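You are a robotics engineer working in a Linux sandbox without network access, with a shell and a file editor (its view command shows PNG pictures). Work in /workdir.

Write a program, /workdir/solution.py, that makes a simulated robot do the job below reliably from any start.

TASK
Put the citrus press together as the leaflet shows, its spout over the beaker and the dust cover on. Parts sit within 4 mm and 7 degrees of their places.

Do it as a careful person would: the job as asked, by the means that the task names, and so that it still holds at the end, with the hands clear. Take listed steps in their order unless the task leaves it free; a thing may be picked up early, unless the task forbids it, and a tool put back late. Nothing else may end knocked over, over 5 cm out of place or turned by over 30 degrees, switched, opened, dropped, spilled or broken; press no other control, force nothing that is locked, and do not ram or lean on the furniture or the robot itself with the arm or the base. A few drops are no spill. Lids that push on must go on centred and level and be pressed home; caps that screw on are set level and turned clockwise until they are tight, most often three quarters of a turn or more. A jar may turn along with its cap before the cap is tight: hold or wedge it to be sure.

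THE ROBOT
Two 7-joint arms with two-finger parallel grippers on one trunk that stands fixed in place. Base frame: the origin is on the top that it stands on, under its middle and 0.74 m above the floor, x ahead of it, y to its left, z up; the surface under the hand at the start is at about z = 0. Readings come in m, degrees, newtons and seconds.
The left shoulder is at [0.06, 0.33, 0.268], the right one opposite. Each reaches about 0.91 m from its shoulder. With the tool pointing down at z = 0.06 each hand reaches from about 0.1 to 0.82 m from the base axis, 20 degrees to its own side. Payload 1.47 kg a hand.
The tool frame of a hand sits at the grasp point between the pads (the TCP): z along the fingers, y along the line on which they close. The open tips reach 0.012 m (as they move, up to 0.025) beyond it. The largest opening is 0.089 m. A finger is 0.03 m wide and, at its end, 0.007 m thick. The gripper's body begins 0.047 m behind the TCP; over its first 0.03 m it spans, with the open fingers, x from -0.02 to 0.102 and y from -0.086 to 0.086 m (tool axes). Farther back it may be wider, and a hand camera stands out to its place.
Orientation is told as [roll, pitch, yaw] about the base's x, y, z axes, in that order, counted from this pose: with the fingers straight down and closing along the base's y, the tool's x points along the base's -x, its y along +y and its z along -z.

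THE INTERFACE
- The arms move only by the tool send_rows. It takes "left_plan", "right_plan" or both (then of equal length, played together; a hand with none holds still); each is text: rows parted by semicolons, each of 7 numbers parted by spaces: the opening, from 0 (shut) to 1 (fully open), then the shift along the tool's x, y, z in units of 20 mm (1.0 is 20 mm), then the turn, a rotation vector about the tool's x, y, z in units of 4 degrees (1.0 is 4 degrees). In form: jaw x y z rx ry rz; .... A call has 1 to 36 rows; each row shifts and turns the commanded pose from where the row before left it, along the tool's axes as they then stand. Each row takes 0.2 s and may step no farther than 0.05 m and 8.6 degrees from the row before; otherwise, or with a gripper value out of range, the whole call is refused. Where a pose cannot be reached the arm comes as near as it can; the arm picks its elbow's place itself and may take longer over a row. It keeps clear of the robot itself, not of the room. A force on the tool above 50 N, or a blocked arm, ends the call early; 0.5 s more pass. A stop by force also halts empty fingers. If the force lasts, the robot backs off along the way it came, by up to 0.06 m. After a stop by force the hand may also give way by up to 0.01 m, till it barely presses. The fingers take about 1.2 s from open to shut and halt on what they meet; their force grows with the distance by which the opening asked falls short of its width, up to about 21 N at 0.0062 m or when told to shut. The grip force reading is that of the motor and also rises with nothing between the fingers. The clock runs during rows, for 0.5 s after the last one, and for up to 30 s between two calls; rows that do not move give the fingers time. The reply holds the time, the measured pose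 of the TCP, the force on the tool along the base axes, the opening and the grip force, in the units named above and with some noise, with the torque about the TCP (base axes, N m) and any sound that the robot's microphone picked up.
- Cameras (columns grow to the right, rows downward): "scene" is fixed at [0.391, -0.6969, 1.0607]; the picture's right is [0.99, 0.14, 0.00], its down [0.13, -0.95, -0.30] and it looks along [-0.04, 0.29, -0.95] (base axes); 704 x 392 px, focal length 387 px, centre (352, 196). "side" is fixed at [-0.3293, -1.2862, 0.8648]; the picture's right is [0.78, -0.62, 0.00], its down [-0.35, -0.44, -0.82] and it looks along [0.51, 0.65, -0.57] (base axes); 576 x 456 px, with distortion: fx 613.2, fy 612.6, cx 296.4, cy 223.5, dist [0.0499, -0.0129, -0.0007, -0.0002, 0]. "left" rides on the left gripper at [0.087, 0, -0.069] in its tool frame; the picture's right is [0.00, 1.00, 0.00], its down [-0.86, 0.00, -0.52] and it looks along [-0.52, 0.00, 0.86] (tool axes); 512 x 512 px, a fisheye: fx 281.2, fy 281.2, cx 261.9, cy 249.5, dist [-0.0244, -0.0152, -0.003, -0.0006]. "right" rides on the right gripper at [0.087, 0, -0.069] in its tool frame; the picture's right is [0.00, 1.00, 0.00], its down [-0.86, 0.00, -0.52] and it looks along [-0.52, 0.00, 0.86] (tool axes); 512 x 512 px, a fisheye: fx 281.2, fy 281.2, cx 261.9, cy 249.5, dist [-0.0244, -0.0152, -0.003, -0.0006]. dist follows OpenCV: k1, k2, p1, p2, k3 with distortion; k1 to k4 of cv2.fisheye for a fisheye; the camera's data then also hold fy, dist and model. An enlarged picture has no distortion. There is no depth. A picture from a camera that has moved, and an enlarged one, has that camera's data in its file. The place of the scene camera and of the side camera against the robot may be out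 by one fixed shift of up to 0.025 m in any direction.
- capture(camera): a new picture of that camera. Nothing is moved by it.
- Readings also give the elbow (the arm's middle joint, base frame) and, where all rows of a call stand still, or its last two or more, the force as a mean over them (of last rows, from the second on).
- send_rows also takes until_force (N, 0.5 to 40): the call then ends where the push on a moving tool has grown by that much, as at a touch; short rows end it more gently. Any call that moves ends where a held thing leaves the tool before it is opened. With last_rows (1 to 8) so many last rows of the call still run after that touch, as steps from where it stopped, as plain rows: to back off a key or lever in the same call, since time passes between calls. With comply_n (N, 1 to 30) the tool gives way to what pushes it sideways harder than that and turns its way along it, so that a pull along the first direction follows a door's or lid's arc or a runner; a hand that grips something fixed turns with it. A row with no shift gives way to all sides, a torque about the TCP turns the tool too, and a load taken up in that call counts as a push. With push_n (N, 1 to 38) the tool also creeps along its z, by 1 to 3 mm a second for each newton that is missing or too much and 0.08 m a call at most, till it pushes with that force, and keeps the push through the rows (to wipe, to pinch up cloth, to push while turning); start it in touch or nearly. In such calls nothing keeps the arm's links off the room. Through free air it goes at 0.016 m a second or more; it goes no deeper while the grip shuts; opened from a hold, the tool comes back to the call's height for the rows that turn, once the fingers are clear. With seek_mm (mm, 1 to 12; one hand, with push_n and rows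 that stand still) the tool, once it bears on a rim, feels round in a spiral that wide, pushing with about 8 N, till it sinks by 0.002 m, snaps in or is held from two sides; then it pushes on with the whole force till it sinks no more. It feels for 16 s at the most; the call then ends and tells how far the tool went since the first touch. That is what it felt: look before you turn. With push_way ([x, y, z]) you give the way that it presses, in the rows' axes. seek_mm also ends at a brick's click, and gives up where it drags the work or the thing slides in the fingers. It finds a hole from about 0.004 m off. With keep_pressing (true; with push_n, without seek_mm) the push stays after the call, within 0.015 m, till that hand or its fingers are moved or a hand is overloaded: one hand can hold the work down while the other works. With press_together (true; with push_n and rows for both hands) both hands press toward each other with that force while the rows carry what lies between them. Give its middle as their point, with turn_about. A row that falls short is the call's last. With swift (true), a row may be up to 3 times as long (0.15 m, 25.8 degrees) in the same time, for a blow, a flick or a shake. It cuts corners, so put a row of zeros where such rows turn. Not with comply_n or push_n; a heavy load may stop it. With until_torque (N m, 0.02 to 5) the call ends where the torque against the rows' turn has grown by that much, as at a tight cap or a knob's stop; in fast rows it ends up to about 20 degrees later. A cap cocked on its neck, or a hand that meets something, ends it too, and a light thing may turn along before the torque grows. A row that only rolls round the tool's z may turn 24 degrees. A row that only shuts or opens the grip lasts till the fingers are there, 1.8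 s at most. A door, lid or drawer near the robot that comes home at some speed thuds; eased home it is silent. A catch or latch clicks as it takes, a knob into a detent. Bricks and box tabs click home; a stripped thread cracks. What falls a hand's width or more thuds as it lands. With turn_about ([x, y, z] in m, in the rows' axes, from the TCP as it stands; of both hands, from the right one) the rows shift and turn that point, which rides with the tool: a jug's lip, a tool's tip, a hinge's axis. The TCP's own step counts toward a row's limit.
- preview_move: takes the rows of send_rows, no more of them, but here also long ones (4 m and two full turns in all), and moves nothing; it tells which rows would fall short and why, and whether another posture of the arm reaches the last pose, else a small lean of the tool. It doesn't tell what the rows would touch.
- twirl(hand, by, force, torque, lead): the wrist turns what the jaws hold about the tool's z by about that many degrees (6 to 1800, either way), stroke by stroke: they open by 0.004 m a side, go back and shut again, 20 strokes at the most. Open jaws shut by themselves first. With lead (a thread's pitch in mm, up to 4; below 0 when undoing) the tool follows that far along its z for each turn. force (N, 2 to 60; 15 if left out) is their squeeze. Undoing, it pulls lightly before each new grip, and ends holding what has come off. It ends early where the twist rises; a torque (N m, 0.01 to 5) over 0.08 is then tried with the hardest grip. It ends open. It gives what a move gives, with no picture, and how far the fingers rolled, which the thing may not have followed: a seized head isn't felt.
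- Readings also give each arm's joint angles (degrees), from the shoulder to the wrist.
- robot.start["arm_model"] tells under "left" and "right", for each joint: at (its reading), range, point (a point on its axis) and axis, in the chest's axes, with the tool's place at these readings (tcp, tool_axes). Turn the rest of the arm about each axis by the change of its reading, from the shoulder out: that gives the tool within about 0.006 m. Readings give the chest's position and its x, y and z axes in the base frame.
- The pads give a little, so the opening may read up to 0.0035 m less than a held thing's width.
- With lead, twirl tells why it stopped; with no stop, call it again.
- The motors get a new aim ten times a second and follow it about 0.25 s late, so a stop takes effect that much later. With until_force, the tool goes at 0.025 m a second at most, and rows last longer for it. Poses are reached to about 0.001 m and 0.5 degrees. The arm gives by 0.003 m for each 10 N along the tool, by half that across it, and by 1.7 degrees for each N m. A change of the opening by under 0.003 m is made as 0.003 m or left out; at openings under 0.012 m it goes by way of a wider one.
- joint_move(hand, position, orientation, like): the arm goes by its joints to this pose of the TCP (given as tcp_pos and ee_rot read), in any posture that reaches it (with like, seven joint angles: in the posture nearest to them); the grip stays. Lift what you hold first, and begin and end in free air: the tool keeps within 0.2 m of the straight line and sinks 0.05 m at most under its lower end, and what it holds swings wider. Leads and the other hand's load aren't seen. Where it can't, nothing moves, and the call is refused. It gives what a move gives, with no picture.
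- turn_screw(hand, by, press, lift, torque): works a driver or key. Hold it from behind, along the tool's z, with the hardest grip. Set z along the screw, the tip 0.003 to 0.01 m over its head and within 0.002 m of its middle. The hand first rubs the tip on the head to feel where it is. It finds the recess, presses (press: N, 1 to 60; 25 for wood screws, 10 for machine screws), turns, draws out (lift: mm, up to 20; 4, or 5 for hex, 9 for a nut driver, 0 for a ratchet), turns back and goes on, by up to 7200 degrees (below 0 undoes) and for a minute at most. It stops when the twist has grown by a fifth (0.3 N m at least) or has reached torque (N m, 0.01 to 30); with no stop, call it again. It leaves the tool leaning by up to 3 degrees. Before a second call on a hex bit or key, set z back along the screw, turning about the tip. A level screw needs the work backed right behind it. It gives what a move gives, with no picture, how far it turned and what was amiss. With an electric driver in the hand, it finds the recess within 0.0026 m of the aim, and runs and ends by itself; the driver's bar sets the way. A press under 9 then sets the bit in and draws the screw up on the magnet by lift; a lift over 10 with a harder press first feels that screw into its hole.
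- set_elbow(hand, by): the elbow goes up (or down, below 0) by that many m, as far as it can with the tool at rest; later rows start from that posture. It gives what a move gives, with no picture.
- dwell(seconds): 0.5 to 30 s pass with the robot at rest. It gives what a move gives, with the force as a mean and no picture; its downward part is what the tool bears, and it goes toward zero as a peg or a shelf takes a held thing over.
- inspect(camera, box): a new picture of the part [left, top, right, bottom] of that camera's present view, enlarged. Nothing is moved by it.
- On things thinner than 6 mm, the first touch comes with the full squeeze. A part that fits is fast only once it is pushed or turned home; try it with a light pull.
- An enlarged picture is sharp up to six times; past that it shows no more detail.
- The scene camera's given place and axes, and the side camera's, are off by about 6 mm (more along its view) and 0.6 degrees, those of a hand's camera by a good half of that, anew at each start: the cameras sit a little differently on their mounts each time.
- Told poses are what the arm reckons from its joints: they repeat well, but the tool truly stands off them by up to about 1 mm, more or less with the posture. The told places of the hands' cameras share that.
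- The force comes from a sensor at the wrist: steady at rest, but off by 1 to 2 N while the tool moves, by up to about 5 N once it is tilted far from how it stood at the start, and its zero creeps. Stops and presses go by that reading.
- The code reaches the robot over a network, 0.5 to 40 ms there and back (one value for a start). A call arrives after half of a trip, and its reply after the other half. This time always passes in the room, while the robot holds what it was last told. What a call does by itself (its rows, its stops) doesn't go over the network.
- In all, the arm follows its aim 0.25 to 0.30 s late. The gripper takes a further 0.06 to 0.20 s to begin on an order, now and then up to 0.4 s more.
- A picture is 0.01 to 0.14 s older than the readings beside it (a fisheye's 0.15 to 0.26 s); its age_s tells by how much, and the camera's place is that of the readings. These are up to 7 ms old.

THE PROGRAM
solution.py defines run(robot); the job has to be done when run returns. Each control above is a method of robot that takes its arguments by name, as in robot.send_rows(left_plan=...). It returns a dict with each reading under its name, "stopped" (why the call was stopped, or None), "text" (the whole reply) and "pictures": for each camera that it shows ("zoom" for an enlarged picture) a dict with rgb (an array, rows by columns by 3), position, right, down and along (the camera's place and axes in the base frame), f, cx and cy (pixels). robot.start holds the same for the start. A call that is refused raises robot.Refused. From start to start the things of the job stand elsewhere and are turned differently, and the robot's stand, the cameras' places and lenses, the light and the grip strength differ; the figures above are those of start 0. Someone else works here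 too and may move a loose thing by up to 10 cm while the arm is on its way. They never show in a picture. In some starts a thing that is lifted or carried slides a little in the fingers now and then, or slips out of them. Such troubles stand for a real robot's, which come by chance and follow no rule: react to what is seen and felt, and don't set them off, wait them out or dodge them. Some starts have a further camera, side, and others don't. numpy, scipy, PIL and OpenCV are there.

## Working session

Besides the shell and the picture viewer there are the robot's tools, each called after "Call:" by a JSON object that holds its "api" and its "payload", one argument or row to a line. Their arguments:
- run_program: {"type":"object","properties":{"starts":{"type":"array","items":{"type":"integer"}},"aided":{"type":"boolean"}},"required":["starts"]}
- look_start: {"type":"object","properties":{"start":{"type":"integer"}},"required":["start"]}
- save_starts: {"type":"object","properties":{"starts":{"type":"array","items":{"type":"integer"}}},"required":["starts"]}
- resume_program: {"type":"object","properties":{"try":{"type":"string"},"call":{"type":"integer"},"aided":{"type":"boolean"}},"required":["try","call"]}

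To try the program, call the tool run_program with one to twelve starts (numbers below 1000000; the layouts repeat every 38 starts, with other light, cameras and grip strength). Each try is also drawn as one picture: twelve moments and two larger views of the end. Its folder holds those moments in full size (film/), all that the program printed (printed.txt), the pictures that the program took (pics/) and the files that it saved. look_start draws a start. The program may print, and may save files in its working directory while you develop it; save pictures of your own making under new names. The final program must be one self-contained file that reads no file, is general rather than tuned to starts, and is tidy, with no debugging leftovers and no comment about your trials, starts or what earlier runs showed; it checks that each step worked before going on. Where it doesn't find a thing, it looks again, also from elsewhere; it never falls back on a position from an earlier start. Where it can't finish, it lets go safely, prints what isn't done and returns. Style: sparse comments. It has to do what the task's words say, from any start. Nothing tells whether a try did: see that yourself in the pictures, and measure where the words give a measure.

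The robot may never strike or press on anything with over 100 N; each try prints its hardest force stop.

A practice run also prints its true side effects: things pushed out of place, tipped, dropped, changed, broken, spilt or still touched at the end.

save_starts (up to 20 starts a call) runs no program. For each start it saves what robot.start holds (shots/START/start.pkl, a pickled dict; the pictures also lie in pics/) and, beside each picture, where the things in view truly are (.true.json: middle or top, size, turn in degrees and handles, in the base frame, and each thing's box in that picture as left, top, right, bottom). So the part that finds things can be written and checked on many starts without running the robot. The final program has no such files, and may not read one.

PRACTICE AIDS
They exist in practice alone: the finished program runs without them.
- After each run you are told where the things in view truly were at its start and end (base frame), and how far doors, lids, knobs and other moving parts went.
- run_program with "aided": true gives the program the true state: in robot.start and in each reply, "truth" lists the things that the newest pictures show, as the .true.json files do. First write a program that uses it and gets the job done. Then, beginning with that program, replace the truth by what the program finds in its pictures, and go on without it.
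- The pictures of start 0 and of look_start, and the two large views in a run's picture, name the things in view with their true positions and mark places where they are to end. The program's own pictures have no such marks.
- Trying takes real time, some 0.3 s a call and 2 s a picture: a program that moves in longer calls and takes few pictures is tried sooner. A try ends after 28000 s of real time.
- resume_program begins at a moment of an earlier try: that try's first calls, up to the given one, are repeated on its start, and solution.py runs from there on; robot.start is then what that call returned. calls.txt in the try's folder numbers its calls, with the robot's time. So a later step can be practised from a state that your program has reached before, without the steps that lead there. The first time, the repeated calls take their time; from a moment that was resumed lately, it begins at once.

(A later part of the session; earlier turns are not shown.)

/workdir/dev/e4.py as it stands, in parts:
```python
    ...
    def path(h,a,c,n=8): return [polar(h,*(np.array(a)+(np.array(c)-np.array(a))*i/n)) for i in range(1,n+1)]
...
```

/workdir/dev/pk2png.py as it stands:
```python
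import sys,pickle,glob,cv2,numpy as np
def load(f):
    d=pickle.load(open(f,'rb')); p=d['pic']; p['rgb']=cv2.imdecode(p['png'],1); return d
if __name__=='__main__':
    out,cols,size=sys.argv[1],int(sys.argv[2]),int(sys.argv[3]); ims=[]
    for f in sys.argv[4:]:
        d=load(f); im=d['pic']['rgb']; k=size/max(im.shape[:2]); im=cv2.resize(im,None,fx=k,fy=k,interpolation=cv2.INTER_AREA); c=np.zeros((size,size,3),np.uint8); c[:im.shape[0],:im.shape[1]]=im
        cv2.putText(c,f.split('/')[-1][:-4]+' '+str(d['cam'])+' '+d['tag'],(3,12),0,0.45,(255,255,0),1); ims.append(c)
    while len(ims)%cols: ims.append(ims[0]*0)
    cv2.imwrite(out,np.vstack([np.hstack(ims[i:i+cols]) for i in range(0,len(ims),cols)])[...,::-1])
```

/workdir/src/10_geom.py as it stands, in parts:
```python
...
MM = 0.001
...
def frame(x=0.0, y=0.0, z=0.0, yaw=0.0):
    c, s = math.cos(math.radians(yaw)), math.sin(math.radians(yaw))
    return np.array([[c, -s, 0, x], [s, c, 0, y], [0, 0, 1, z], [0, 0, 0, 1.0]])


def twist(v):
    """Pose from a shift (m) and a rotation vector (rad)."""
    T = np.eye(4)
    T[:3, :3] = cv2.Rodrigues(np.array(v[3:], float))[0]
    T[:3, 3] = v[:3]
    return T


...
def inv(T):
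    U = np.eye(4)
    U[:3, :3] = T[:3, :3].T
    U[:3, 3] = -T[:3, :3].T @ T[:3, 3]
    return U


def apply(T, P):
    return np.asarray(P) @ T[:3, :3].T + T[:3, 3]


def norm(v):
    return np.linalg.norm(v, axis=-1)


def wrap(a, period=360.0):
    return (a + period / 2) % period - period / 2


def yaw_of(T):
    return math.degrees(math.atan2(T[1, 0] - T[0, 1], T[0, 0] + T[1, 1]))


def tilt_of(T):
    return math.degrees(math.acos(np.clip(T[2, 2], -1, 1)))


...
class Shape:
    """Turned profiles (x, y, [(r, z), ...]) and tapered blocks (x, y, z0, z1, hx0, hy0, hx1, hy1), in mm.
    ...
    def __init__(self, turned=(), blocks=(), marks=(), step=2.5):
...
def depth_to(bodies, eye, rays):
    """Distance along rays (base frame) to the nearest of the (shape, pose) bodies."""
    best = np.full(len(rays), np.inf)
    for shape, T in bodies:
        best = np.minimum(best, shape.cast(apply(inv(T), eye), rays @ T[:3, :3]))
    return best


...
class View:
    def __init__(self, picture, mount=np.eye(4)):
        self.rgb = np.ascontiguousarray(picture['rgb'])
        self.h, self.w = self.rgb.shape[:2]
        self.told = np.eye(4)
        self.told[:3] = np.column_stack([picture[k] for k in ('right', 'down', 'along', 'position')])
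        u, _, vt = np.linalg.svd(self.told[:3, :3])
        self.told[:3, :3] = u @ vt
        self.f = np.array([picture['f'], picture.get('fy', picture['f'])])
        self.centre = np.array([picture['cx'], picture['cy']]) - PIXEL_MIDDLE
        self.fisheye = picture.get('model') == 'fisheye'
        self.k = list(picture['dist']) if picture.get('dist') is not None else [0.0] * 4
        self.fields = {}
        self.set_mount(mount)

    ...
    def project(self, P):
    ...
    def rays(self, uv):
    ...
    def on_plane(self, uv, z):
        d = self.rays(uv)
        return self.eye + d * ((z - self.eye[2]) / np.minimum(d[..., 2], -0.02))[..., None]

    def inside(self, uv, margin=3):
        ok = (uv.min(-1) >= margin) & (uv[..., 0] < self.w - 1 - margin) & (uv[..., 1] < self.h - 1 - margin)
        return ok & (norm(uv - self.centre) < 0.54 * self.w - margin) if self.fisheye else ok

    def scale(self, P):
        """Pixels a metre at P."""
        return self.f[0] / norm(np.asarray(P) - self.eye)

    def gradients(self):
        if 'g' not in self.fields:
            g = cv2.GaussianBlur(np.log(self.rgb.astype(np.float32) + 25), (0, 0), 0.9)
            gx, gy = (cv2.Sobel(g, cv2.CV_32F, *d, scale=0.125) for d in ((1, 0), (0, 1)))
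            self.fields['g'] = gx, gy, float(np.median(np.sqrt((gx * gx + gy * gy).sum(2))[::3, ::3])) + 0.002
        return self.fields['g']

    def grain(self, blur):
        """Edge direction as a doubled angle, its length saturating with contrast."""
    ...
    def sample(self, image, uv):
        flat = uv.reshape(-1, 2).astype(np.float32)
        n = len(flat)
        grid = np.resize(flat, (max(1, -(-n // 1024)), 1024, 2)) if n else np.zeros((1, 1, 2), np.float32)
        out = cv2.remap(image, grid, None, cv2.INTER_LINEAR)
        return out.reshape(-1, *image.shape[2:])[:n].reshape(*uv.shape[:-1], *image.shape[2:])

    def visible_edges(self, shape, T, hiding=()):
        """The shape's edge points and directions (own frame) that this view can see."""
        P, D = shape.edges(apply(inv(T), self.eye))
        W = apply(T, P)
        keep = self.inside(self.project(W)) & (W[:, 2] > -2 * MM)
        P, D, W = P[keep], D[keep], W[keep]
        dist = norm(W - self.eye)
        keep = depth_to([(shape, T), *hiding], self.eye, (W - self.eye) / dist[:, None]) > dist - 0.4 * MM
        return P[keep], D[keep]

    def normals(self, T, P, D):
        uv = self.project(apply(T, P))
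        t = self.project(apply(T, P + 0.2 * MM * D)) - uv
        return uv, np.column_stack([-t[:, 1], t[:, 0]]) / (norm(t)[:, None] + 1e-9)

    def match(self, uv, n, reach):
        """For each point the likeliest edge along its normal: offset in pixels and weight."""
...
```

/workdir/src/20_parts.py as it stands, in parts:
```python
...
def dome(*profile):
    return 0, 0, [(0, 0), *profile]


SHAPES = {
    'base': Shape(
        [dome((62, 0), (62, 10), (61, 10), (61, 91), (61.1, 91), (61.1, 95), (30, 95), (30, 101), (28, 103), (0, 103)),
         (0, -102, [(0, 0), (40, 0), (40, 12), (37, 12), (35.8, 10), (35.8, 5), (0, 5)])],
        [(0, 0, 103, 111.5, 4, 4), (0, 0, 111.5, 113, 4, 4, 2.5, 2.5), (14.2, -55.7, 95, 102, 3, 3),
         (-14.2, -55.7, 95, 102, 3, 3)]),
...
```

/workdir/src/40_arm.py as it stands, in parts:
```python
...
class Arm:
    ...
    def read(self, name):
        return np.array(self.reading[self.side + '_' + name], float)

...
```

```bash
cd /workdir; python dev/pk2png.py tmp/a.png 5 380 $(for s in 38 39 40 41 42 43 44 45 46 47; do ls runs/008_start$s/v*.pkl | sed -n '1p;4p'; done)
```

```text
(no output)
```

View /workdir/tmp/a.png

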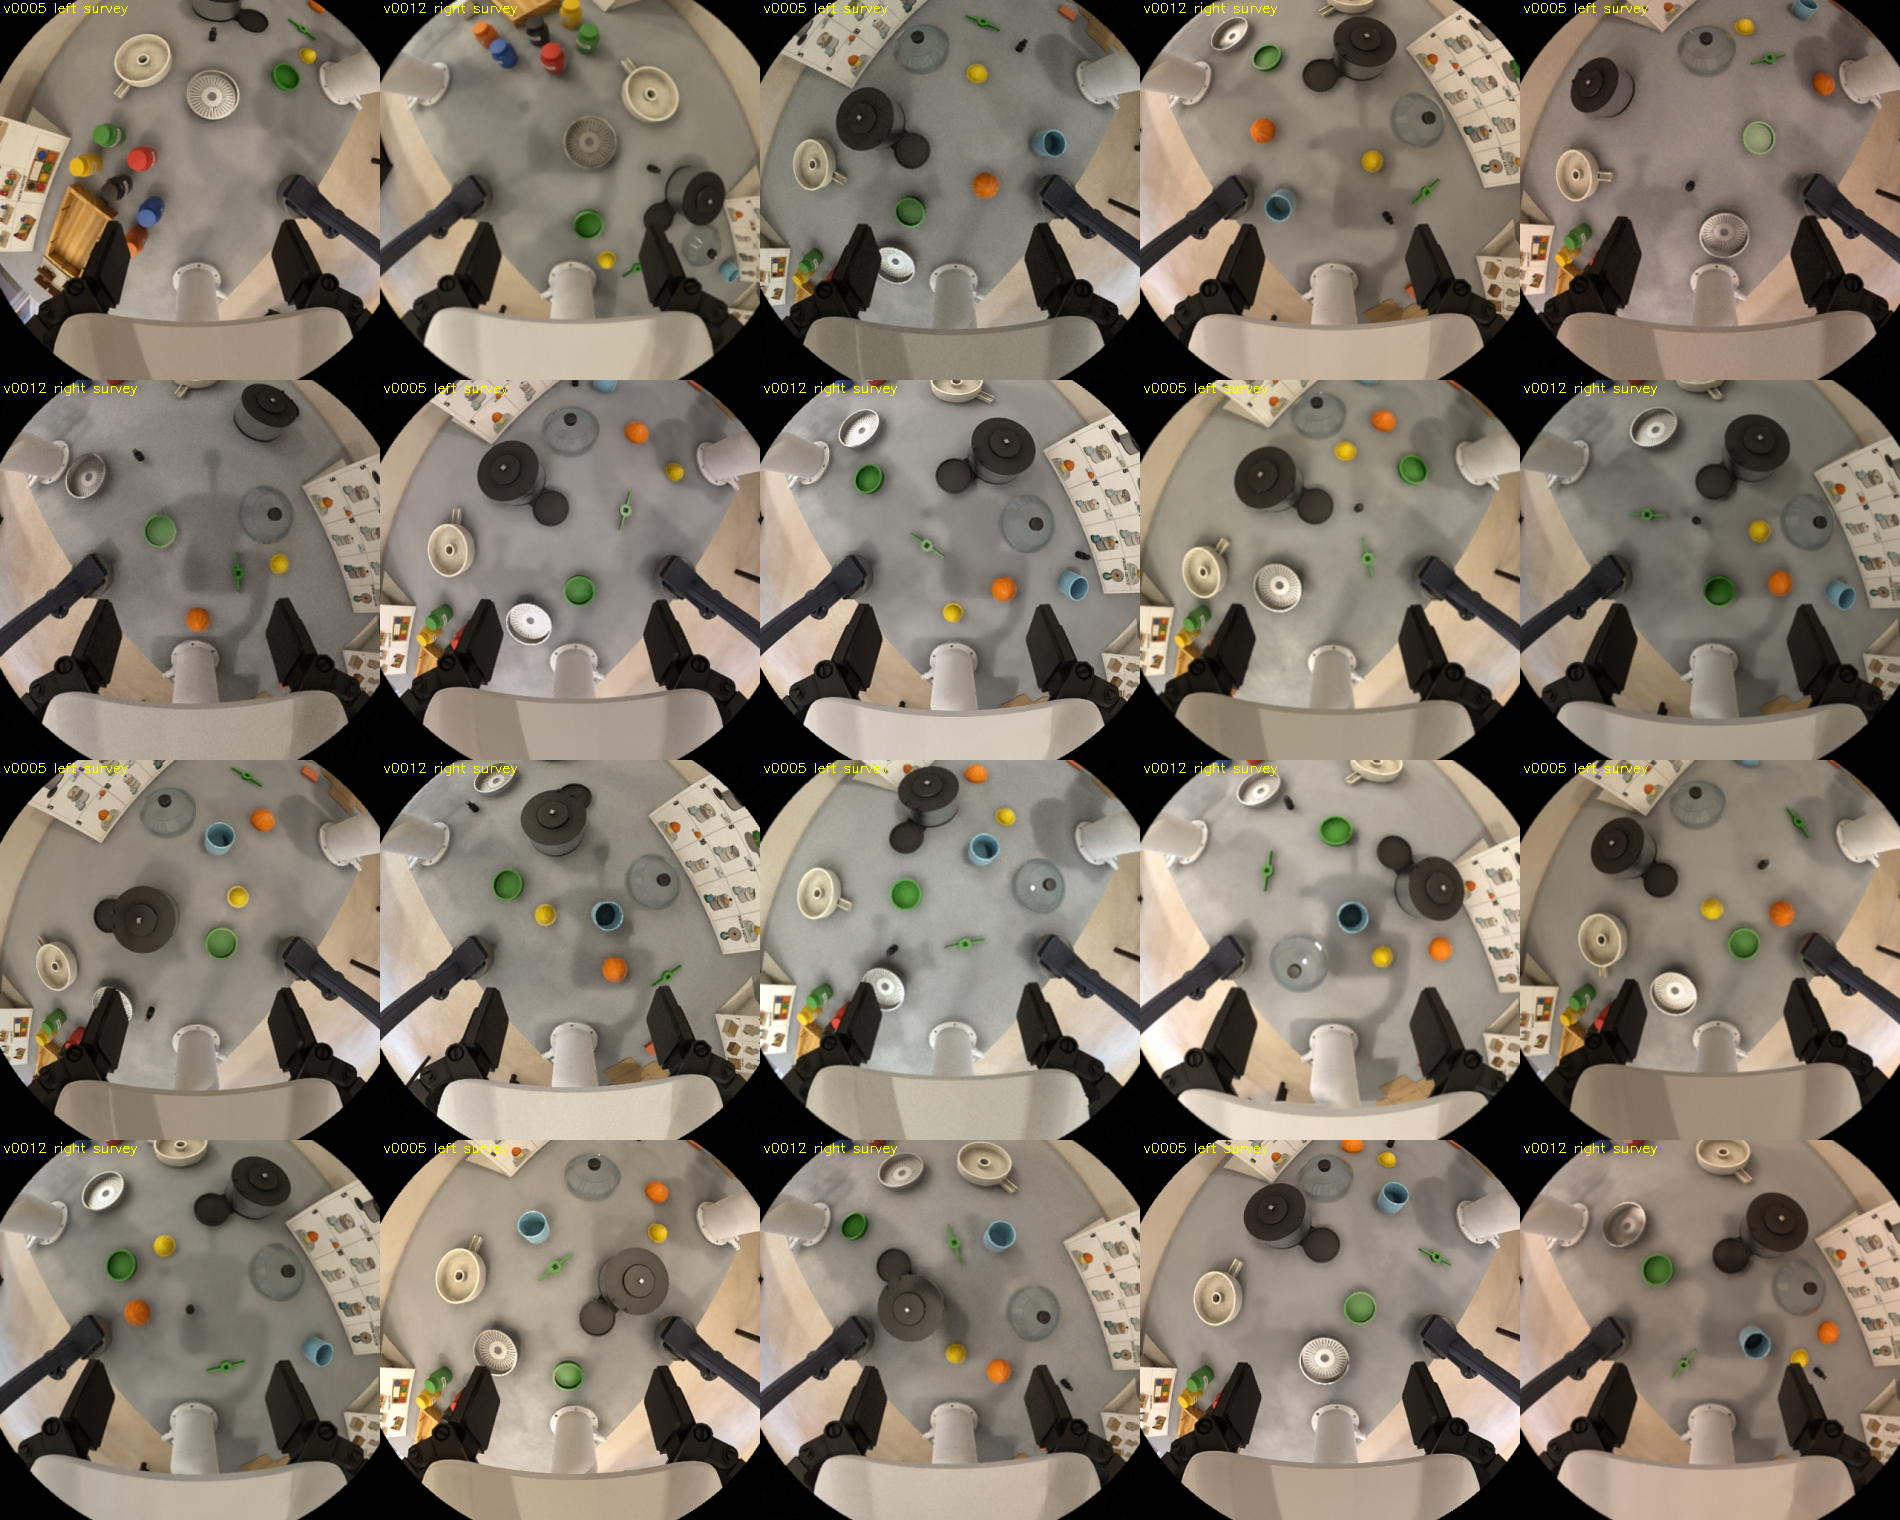

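```bash
cd /workdir && cat > dev/data.py <<'E'
import sys,glob,pickle,os,time
sys.path.insert(0,'dev')
for f in sorted(glob.glob('src/[123]*.py')): exec(compile(open(f).read(),f,'exec'))
from pk2png import load
np.set_printoptions(precision=3,suppress=True,linewidth=200)
N={'citrus press base':'base','drip dish':'dish','juice beaker':'beaker','drive spindle':'spindle','spouted juice bowl':'bowl','pulp strainer':'strainer','pulp paddle':'paddle','small reamer cone':'small cone','large reamer cone':'large cone','dust cover':'cover'}
def tpose(t):
    return frame(*t['centre'][:2],t['foot_top_z'][0],t['yaw'])@frame(0,{'citrus press base':.04,'spouted juice bowl':.019}.get(t['name'],0))
def pics(run,tag=None):
    D=[dict(load(f),file=f) for f in sorted(glob.glob(run+'/v*.pkl'))]
    return [d for d in D if tag is None or d['tag'].startswith(tag)]
def draw(v,items,k=1,im=None,col=(255,0,255)):
    if im is None: im=cv2.resize(v.rgb,None,fx=k,fy=k,interpolation=cv2.INTER_CUBIC)
    for sh,T,*hid in items:
        P,D=v.visible_edges(sh,T,*hid)
        for u in (v.project(apply(T,P))+.5)*k-.5: cv2.circle(im,(int(round(u[0]*16)),int(round(u[1]*16))),12,col,-1,cv2.LINE_AA,4)
    return im
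def save(ims,cols,f='tmp/a.png'):
    ims=list(ims)
    while len(ims)%cols: ims.append(ims[0]*0)
    cv2.imwrite(f,np.vstack([np.hstack(ims[i:i+cols]) for i in range(0,len(ims),cols)])[...,::-1])
E
cat > tmp/t.py <<'E'
exec(open('dev/data.py').read())
names={}
F={k:[] for k in SHAPES}
for run in sorted(glob.glob('runs/008*')):
    D=pics(run); tr=D[-1]['truth']
    for n,t in tr.items():
        if n not in N and 'mailer' not in n: names.setdefault(n,(t['centre'],t.get('size'),t.get('yaw')))
    for d in D:
        v=View(d['pic']); L=np.log(cv2.GaussianBlur(v.rgb.astype(np.float32),(0,0),1)+10)
        g=np.mgrid[.15:.5:.01,-.8:.6:.01].reshape(2,-1).T; uv=v.project(np.c_[g,0*g[:,0]]); uv=uv[v.inside(uv)&(uv[:,1]<290)]
        L=L-np.median(v.sample(L,uv),0)
        f=np.dstack([L[...,0]-L[...,1],L[...,2]-L[...,1],L.mean(2)])
        for n,k in N.items():
            T=tpose(tr[n]); c=v.project(apply(T,SHAPES[k].middle))
            if not v.inside(c,25) or c[1]>270: continue
            r=SHAPES[k].radius*v.scale(T[:3,3]); uv=c+np.mgrid[-r:r:1.,-r:r:1.].reshape(2,-1).T
            sh=SHAPES[k] if k!='cover' else Shape([(0,0,[(0,70),(12.8,70),(12.8,86),(0,86)])])
            hit=np.isfinite(depth_to([(sh,T)],v.eye,v.rays(uv)))&v.inside(uv)
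            s=v.sample(f,uv[hit]); F[k].append(np.median(s,0) if k not in('paddle','spindle','cover') else np.median(s[np.argsort(s[:,0] if k=='paddle' else s[:,2])[:len(s)//2]],0))
for k,a in F.items(): print(k,len(a),*np.percentile(a,[0,10,50,90,100],axis=0).T.round(2))
print(names)
E
python tmp/t.py
```

```text
base 34 [-0.04  0.01  0.05  0.06  0.07] [-0.07 -0.05 -0.04 -0.01  0.  ] [-1.1  -1.06 -0.94 -0.46 -0.3 ]
dish 17 [-0.69 -0.57 -0.46 -0.3  -0.14] [-0.97 -0.83 -0.65 -0.39 -0.19] [-0.86 -0.73 -0.48 -0.23  0.07]
beaker 17 [-0.34 -0.33 -0.3  -0.28 -0.26] [0.1  0.11 0.12 0.13 0.13] [-1.27 -1.22 -0.31 -0.17 -0.14]
spindle 19 [-0.05  0.    0.02  0.04  0.05] [-0.06 -0.04 -0.02 -0.01  0.01] [-1.39 -1.33 -1.2  -0.93 -0.74]
bowl 25 [0.02 0.02 0.04 0.05 0.05] [-0.11 -0.11 -0.1  -0.09 -0.02] [0.03 0.11 0.22 0.27 0.35]
strainer 14 [-0.03 -0.01  0.01  0.02  0.02] [-0.02 -0.02 -0.    0.03  0.08] [-0.29 -0.19  0.09  0.34  0.39]
paddle 18 [-0.56 -0.55 -0.42 -0.22 -0.19] [-0.78 -0.74 -0.57 -0.29 -0.25] [-0.75 -0.67 -0.38 -0.16 -0.09]
small cone 21 [0.1  0.13 0.15 0.16 0.17] [-1.45 -1.43 -1.33 -1.21 -1.15] [-0.47 -0.39 -0.26 -0.17 -0.08]
large cone 15 [0.53 0.54 0.58 0.6  0.61] [-1.11 -1.08 -1.04 -0.99 -0.95] [-0.58 -0.57 -0.43 -0.35 -0.3 ]
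cover 29 [-0.01  0.    0.05  0.06  0.07] [-0.07 -0.06 -0.05 -0.02 -0.02] [-1.21 -1.05 -0.97 -0.74 -0.57]
{'oregano pot': ([0.425, 0.13, 0.043], [0.05, 0.05, 0.086], -85.0), 'paprika pot': ([0.335, 0.13, 0.043], [0.05, 0.05, 0.086], -82.0), 'terracotta sample': ([0.23, -0.9, 0.008], [0.05, 0.05, 0.016], -85.0), 'pepper pot': ([0.35, 0.215, 0.043], [0.05, 0.05, 0.086], -76.0), 'turmeric pot': ([0.44, 0.215, 0.043], [0.05, 0.05, 0.086], -102.0), 'juniper pot': ([0.26, 0.215, 0.043], [0.05, 0.05, 0.086], -93.0), 'cumin pot': ([0.255, 0.3, 0.043], [0.05, 0.05, 0.086], -96.0), 'bamboo caddy': ([0.39, 0.41, 0.023], [0.254, 0.134, 0.046], -90.0), 'sea salt tin': ([0.255, 0.5, 0.041], [0.109, 0.049, 0.082], -87.0), 'cross divider': ([0.31, 0.61, 0.028], [0.121, 0.006, 0.04], 0.0), 'divider holder': ([0.36, 0.655, 0.009], [0.124, 0.24, 0.018], -90.0), 'leaflet': ([0.64, -0.148, 0.133], [0.42, 0.193, 0.265], -90.0)}
```

```bash
cd /workdir && cat > src/30_vision.py <<'E'


# ---------------------------------------------------------------- seeing

TABLE = np.array([[-0.04, -1.0], [0.72, 1.0]])
FLAT = np.array([20 * MM, 20 * MM, 0, 0, 0, 0.5])


def ramp(v, a, b):
    return np.clip((v - a) / (b - a), 0, 1)


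# red and blue against green, brightness (all as logs against the table) and texture
COLOURS = {
    'dark': lambda r, b, l, t: ramp(l, -0.2, -0.7) * ramp(abs(r) + abs(b), 0.45, 0.3),
    'green': lambda r, b, l, t: ramp(r, -0.06, -0.18) * ramp(b, -0.06, -0.2),
    'blue': lambda r, b, l, t: ramp(r, -0.1, -0.22) * ramp(b, -0.03, 0.05),
    'yellow': lambda r, b, l, t: ramp(b, -0.3, -0.7) * ramp(r, -0.15, 0) * ramp(r, 0.42, 0.3),
    'orange': lambda r, b, l, t: ramp(b, -0.3, -0.6) * ramp(r, 0.28, 0.42),
    'cream': lambda r, b, l, t: ramp(b, -0.02, -0.08) * ramp(b, -0.35, -0.25) * ramp(l, -0.4, 0) * ramp(r, -0.08, 0),
    'metal': lambda r, b, l, t: ramp(t, 0.25, 0.6) * ramp(abs(r) + abs(b), 0.25, 0.12) * ramp(l, -0.9, -0.5),
    'vivid': lambda r, b, l, t: np.maximum(ramp(np.hypot(r, b), 0.25, 0.45), ramp(l, -0.85, -1.1)),
}


def grid(lo, hi, step):
    x, y = np.meshgrid(np.arange(lo[0], hi[0] + 1e-9, step), np.arange(lo[1], hi[1] + 1e-9, step), indexing='ij')
    return np.stack([x, y, 0 * x], -1)


def on_table(P):
    return (P[..., :2] > TABLE[0]).all(-1) & (P[..., :2] < TABLE[1]).all(-1)


def spun(T, yaw, point=(0, 0, 0)):
    """T turned about the upright through one of its points."""
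    A = frame(*apply(T, point))
    return A @ frame(yaw=yaw) @ inv(A) @ T


def nudged(T, x, axes=np.eye(4), point=(0, 0, 0)):
    """T shifted and turned about one of its points, along the given axes."""
    A = axes.copy()
    A[:3, 3] = apply(T, point)
    return A @ twist(x) @ inv(A) @ T


def colour_map(view, colour):
    if 'tint' not in view.fields:
        L = np.log(cv2.GaussianBlur(view.rgb.astype(np.float32), (0, 0), 1.0) + 10)
        uv = grid((4, 4), (view.w, view.h), 12)[..., :2].reshape(-1, 2)
        bare = view.inside(uv) & on_table(view.on_plane(uv, 0)) & np.isinf(depth_to(view.hand, view.eye, view.rays(uv)))
        L -= np.median(view.sample(L, uv[bare] if bare.any() else uv), 0)
        gx, gy, noise = view.gradients()
        e = norm(np.hypot(gx, gy))
        texture = cv2.GaussianBlur(e / (e + 3 * noise), (0, 0), 3)
        view.fields['tint'] = L[..., 0] - L[..., 1], L[..., 2] - L[..., 1], L.mean(2), texture
    if colour not in view.fields:
        view.fields[colour] = COLOURS[colour](*view.fields['tint']).astype(np.float32)
    return view.fields[colour]


def in_sight(view, P, hiding=()):
    d = norm(P - view.eye)
    return view.inside(view.project(P)) & (depth_to([*view.hand, *hiding], view.eye, (P - view.eye) / d[:, None]) > d)


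def colour_match(view, name, T, hiding=()):
    """How much of the part's outline is filled with its colour, less the share of that colour just outside."""
    shape, middle = PAINTED[name], apply(T, PAINTED[name].middle)
    r = 1.5 * shape.radius * view.scale(middle)
    uv = (view.project(middle) + grid((-r, -r), (r, r), r / 20)[..., :2])
    rays = view.rays(uv.reshape(-1, 2))
    own = depth_to([(shape, T)], view.eye, rays).reshape(uv.shape[:2])
    other = depth_to([*view.hand, *hiding], view.eye, rays).reshape(uv.shape[:2])
    body = np.isfinite(own).astype(np.uint8)
    inner = (own < other) & view.inside(uv)
    outer = (cv2.dilate(body, np.ones((7, 7))) > cv2.dilate(body, np.ones((3, 3)))) & np.isinf(other) & view.inside(uv)
    if inner.sum() < 0.3 * body.sum() + 1:
        return 0.0
    value = view.sample(colour_map(view, PARTS[name].colour), uv)
    return max(0.0, value[inner].mean() - 0.7 * value[outer].sum() / (outer.sum() + 1))


def search(view, shape, T, radius, step, yaws=(0,), hiding=()):
    """For each turn, the shift over the table where the edges agree best: (score, pose), best first."""
    shifts = grid((-radius, -radius), (radius, radius), step).reshape(-1, 1, 3)
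    field = view.grain(0.6 * step * view.scale(apply(T, shape.middle)))
    found = [(-1, T)]
    for yaw in yaws:
        U = spun(T, yaw, shape.middle * (1, 1, 1) if tilt_of(T) > 45 else (0, 0, 0))
        P, D = view.visible_edges(shape, U, hiding)
        if len(P) > 12:
            P, D = P[::len(P) // 130 + 1], D[::len(P) // 130 + 1]
            n = view.normals(U, P, D)[1]
            want = np.column_stack([n[:, 0] ** 2 - n[:, 1] ** 2, 2 * n[:, 0] * n[:, 1]])
            score = (view.sample(field, view.project(apply(U, P) + shifts)) * want).sum(2).mean(1)
            found.append((score.max(), frame(*shifts[score.argmax(), 0]) @ U))
    return sorted(found, key=lambda f: -f[0])


def adjust(scene, sigma, reaches):
    """Parameters (about 0, by sigma) that lay the edges of scene(x) = [(view, shape, pose, hiding)] on those seen.

    Also gives, for each entry, the share of its edges that were found."""
    sigma = np.array(sigma, float)
    free, x = np.flatnonzero(sigma), np.zeros(len(sigma))
    for reach in reaches:
        items, stepped = scene(x), [scene(x + 1e-5 * np.eye(len(x))[i]) for i in free]
        H, g, support = np.diag(sigma[free] ** -2.0), -x[free] / sigma[free] ** 2, []
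        for k, (view, shape, T, hiding) in enumerate(items):
            P, D = view.visible_edges(shape, T, hiding)
            if len(P) < 10:
                support.append(0.0)
                continue
            scale = view.scale(apply(T, shape.middle))
            uv, n = view.normals(T, P, D)
            pixels = max(reach * scale, 1.6)
            offset, strength = view.match(uv, n, pixels)
            J = np.column_stack([((view.project(apply(s[k][2], P)) - uv) * n).sum(1) for s in stepped]) / 1e-5
            w = strength / (1 + (offset / (0.4 * pixels)) ** 2) / (1 + (0.5 * MM * scale) ** 2)
            H, g = H + J.T @ (J * w[:, None]), g + J.T @ (w * offset)
            support.append(float((np.sqrt(strength) * (abs(offset) < 0.7 + 0.35 * MM * scale)).mean()))
        x[free] += np.linalg.solve(H, g)
    return x, support


def fit(views, shape, T, hiding=(), sigma=FLAT, reach=3 * MM, axes=np.eye(4), point=(0, 0, 0)):
    """The pose near T that the edges show, and their share that supports it."""
    x, support = adjust(lambda x: [(v, shape, nudged(T, x, axes, point), hiding) for v in views], sigma,
                        np.geomspace(reach, 0.7 * MM, 7))
    return nudged(T, x, axes, point), float(np.mean(support))


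def seeds(view, name, height, count):
    """Places on the table where the part's colour gathers."""
    part, step = PARTS[name], 4 * MM
    if ('ground', height) not in view.fields:
        G = grid(*TABLE, step) + (0, 0, height)
        uv = view.project(G)
        view.fields['ground', height] = G, uv, view.inside(uv) & view.sample(view.unhidden(), uv).astype(bool)
    G, uv, seen = view.fields['ground', height]
    value = view.sample(colour_map(view, part.colour), uv) * seen
    size = part.blob * MM / step
    value = cv2.GaussianBlur(value, (0, 0), 0.5 * size) - 0.8 * cv2.GaussianBlur(value, (0, 0), 1.3 * size)
    peaks = (value >= cv2.dilate(value, np.ones((int(size) * 2 + 1,) * 2))) & (value > 0.06)
    return G[peaks][np.argsort(-value[peaks])][:count] * (1, 1, 0)


def judge(view, name, T, radius, yaws, hiding=()):
    """The best pose of the part near T, and how well it matches."""
    shape, best = SHAPES[name], (0.0, T)
    step = max(radius / 7, 1.2 / view.scale(T[:3, 3]))
    for _, U in search(view, shape, T, radius, step, yaws, hiding)[:2]:
        U, support = fit([view], shape, U, hiding, reach=max(1.5 * step, 2 * MM))
        best = max(best, (support * math.sqrt(colour_match(view, name, U, hiding)), U), key=lambda b: b[0])
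    return best


def detect(view, name, rests=(np.eye(4),), count=4, hiding=()):
    """Every likely pose of the part in one picture: (quality, pose)."""
    part, found = PARTS[name], []
    for rest in rests:
        middle = apply(rest, PAINTED[name].middle)
        yaws = part.yaws if tilt_of(rest) < 45 else range(0, 360, 20)
        for p in seeds(view, name, round(middle[2], 2), count):
            T = frame(*(p - middle * (1, 1, 0))) @ rest
            found.append(judge(view, name, T, part.slack * MM, yaws, hiding))
    return [f for f in found if f[0] > 0.12]


def consensus(name, found):
    """The pose that most pictures agree on, its weight, and the sightings (quality, pose, view) behind it."""
    best = (0.0, None, [])
    for _, T, _ in found:
        agree = {}
        for f in sorted(found, key=lambda f: f[0]):
            if norm(apply(f[1], PAINTED[name].middle) - apply(T, PAINTED[name].middle)) < 0.018:
                agree[f[2]] = f
        agree = sorted(agree.values(), key=lambda f: -f[0])
        weight = sum(f[0] ** 2 * 0.7 ** i for i, f in enumerate(agree))
        if weight > best[0]:
            best = weight, agree[0][1], agree
    return best
E
python - <<'E'
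s=open('/workdir/src/10_geom.py').read()
s=s.replace("""    def __init__(self, picture, mount=np.eye(4)):
""","""    def __init__(self, picture, mount=np.eye(4), hand=()):
        self.hand = list(hand)
""")
s=s.replace("""    def gradients(self):""","""    def unhidden(self):
        \"\"\"A mask of the pixels that the gripper leaves free.\"\"\"
        if 'free' not in self.fields:
            uv = np.mgrid[2:self.w:4, 2:self.h:4].T
            free = np.isinf(depth_to(self.hand, self.eye, self.rays(uv.reshape(-1, 2)))).reshape(uv.shape[:2])
            self.fields['free'] = cv2.resize(cv2.erode(free.astype(np.uint8), np.ones((5, 5))), (self.w, self.h))
        return self.fields['free']

    def gradients(self):""")
s=s.replace("depth_to([(shape, T), *hiding], self.eye","depth_to([(shape, T), *self.hand, *hiding], self.eye")
open('/workdir/src/10_geom.py','w').write(s)
s=open('/workdir/src/20_parts.py').read()
s+='''PAINTED = {**SHAPES, 'cover': Shape([(0, 0, [(0, 70), (12.8, 70), (12.8, 86), (0, 86)])]),
           'base': Shape([dome((61, 0), (61, 95), (0, 95))])}

# colour, its patch's radius and how far its middle may lie off (mm), turns to try
Part = collections.namedtuple('Part', 'colour blob slack yaws')
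PARTS = {
    'base': Part('dark', 60, 35, range(0, 360, 12)),
    'dish': Part('green', 35, 14, [0]),
    'beaker': Part('blue', 32, 14, [0]),
    'spindle': Part('dark', 10, 12, [0, 30, 60]),
    'bowl': Part('cream', 60, 30, range(0, 360, 12)),
    'strainer': Part('metal', 50, 30, [0]),
    'paddle': Part('green', 14, 12, range(0, 180, 10)),
    'small cone': Part('yellow', 22, 10, [0]),
    'large cone': Part('orange', 28, 10, [0]),
    'cover': Part('dark', 14, 10, [0]),
}


# ---------------------------------------------------------------- the gripper

def tip_reach(width):
    """How far the fingertips stand beyond the tool point."""
    return math.sqrt(0.055 ** 2 - (width / 2 - 0.0085) ** 2) - 0.03


def knuckle(width):
    return [np.interp(width, [0, 0.036, 0.062, 0.089], v) for v in ([49, 64, 73, 84], [-38, -45, -53, -63])]


def gripper_shape(width):
    h, tip, (ky, kz) = width / 2 / MM, tip_reach(width) / MM, knuckle(width)
    blocks = [(0, 0, -200, -47, 34, 50, 22, 50)]
    for s in (-1, 1):
        blocks += [(0, s * (h + 3.5), tip - 9, tip + 1, 16, 4.5), (0, s * (h + 6), tip - 40, tip - 9, 16, 7),
                   (0, s * (h + 7), -50, tip - 34, 20, 24, 19, 12), (0, s * (ky - 18), kz - 10, kz + 14, 16, 22)]
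    return Shape(blocks=blocks, step=100)
'''
open('/workdir/src/20_parts.py','w').write(s)
s=open('/workdir/src/10_geom.py').read()
open('/workdir/src/10_geom.py','w').write('import collections\n'+s)
E
cat >> dev/data.py <<'E'
def toolpose(d):
    r=d['reading']; s=d['cam']; T=frame(*r[s+'_tcp_pos']); T[:3,:3]=Rotation.from_euler('xyz',r[s+'_ee_rot'],degrees=True).as_matrix()@np.diag([-1.,1,-1]); return T
def mkview(d,mount=np.eye(4)):
    v=View(d['pic'],mount,[(gripper_shape(d['reading'][d['cam']+'_gripper_width']),toolpose(d))]); v.side=d['cam']; return v
E
cat > dev/t_detect.py <<'E'
exec(open('dev/data.py').read())
for run in sys.argv[1:]:
    D=pics(run,'survey')[:6]; tr={N[n]:tpose(t) for n,t in D[-1]['truth'].items() if n in N}; V=[mkview(d) for d in D]; t0=time.time(); out=[]; res={}
    for name in PARTS:
        found=[(q,T,v) for v in V for q,T in detect(v,name)]
        w,T,ag=consensus(name,found); res[name]=T
        w2=consensus(name,[f for f in found if T is None or norm(f[1][:2,3]-T[:2,3])>0.03])[0]
        e=norm(T[:2,3]-tr[name][:2,3])*1000 if T is not None else -1; per={'base':360,'bowl':360,'paddle':180,'spindle':90}.get(name)
        out.append('%s %.2f/%.2f n%d e%.0f%s%s'%(name[:5],w,w2,len(ag),e,' y%.0f'%wrap(yaw_of(T)-yaw_of(tr[name]),per) if per and T is not None else '',' !!' if not 0<=e<12 else ''))
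    print(run[-2:],'%.0fs'%(time.time()-t0),' | '.join(out))
ims=[]
for v in V:
    im=draw(v,[(SHAPES[k],T) for k,T in res.items() if T is not None]); im[v.unhidden()==0]//=2; im[v.unhidden()==0,0]+=60; ims.append(im)
save(ims,3)
E
python dev/t_detect.py runs/008*
```

```text
38 27s base 0.17/0.00 n3 e2 y-1 | dish 0.56/0.04 n5 e4 | beake 0.28/0.06 n2 e2 | spind 0.51/0.05 n4 e3 y4 | bowl 0.46/0.03 n4 e3 y0 | strai 0.26/0.03 n3 e3 | paddl 0.50/0.02 n4 e2 y1 | small 0.26/0.08 n4 e3 | large 0.12/0.09 n1 e4 | cover 0.21/0.00 n2 e3
39 26s base 0.40/0.02 n4 e6 y-0 | dish 0.66/0.02 n4 e3 | beake 0.23/0.07 n2 e5 | spind 0.61/0.05 n4 e7 y-2 | bowl 0.35/0.00 n2 e6 y-0 | strai 0.23/0.07 n4 e2 | paddl 0.60/0.03 n4 e10 y2 | small 0.37/0.10 n4 e3 | large 0.39/0.14 n3 e3 | cover 0.43/0.00 n4 e3
40 25s base 0.42/0.00 n5 e5 y-1 | dish 0.60/0.03 n4 e6 | beake 0.32/0.04 n3 e12 !! | spind 0.49/0.08 n3 e4 y23 | bowl 0.42/0.03 n2 e6 y0 | strai 0.24/0.02 n4 e2 | paddl 0.47/0.02 n4 e6 y0 | small 0.32/0.09 n3 e3 | large 0.73/0.11 n5 e6 | cover 0.39/0.03 n4 e6
41 25s base 0.47/0.02 n4 e4 y-1 | dish 0.70/0.02 n5 e2 | beake 0.64/0.04 n4 e8 | spind 0.53/0.07 n3 e1 y9 | bowl 0.47/0.02 n3 e1 y107 | strai 0.35/0.06 n4 e2 | paddl 0.48/0.03 n3 e4 y0 | small 0.47/0.08 n5 e4 | large 0.67/0.05 n4 e4 | cover 0.42/0.02 n4 e1
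42 25s base 0.35/0.00 n4 e6 y0 | dish 0.57/0.03 n5 e5 | beake 0.33/0.03 n3 e1 | spind 0.44/0.11 n4 e4 y-1 | bowl 0.31/0.02 n2 e7 y-0 | strai 0.19/0.03 n3 e6 | paddl 0.32/0.02 n3 e6 y1 | small 0.33/0.10 n4 e1 | large 0.39/0.06 n4 e1 | cover 0.42/0.00 n5 e2
43 25s base 0.40/0.02 n3 e7 y-1 | dish 0.54/0.04 n3 e6 | beake 0.49/0.07 n3 e6 | spind 0.70/0.13 n5 e5 y-9 | bowl 0.42/0.00 n2 e4 y4 | strai 0.32/0.05 n3 e5 | paddl 0.47/0.01 n2 e7 y-0 | small 0.50/0.05 n4 e6 | large 0.48/0.11 n4 e4 | cover 0.45/0.00 n4 e7
44 26s base 0.32/0.00 n4 e3 y0 | dish 0.48/0.02 n4 e5 | beake 0.29/0.02 n3 e4 | spind 0.37/0.06 n4 e9 y-10 | bowl 0.29/0.00 n3 e10 y175 | strai 0.13/0.03 n2 e7 | paddl 0.39/0.02 n3 e5 y0 | small 0.33/0.09 n4 e0 | large 0.60/0.03 n4 e1 | cover 0.12/0.02 n2 e6
45 24s base 0.30/0.00 n4 e10 y-132 | dish 0.47/0.03 n3 e8 | beake 0.33/0.03 n3 e5 | spind 0.40/0.06 n3 e5 y40 | bowl 0.30/0.02 n2 e12 y-107 | strai 0.22/0.03 n3 e6 | paddl 0.50/0.02 n5 e1 y1 | small 0.29/0.09 n4 e7 | large 0.29/0.07 n2 e4 | cover 0.34/0.00 n4 e5
46 23s base 0.25/0.02 n2 e3 y131 | dish 0.83/0.03 n5 e8 | beake 0.49/0.04 n4 e4 | spind 0.22/0.04 n2 e4 y-8 | bowl 0.35/0.02 n3 e5 y109 | strai 0.27/0.04 n3 e4 | paddl 0.56/0.04 n4 e4 y-0 | small 0.22/0.07 n4 e5 | large 0.37/0.06 n5 e5 | cover 0.36/0.03 n3 e3
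47 21s base 0.40/0.00 n4 e1 y80 | dish 0.51/0.03 n3 e2 | beake 0.52/0.04 n4 e1 | spind 0.28/0.06 n2 e6 y-31 | bowl 0.46/0.03 n2 e2 y0 | strai 0.46/0.05 n5 e3 | paddl 0.60/0.02 n4 e6 y-1 | small 0.27/0.12 n3 e6 | large 0.74/0.06 n4 e4 | cover 0.39/0.02 n4 e4
```

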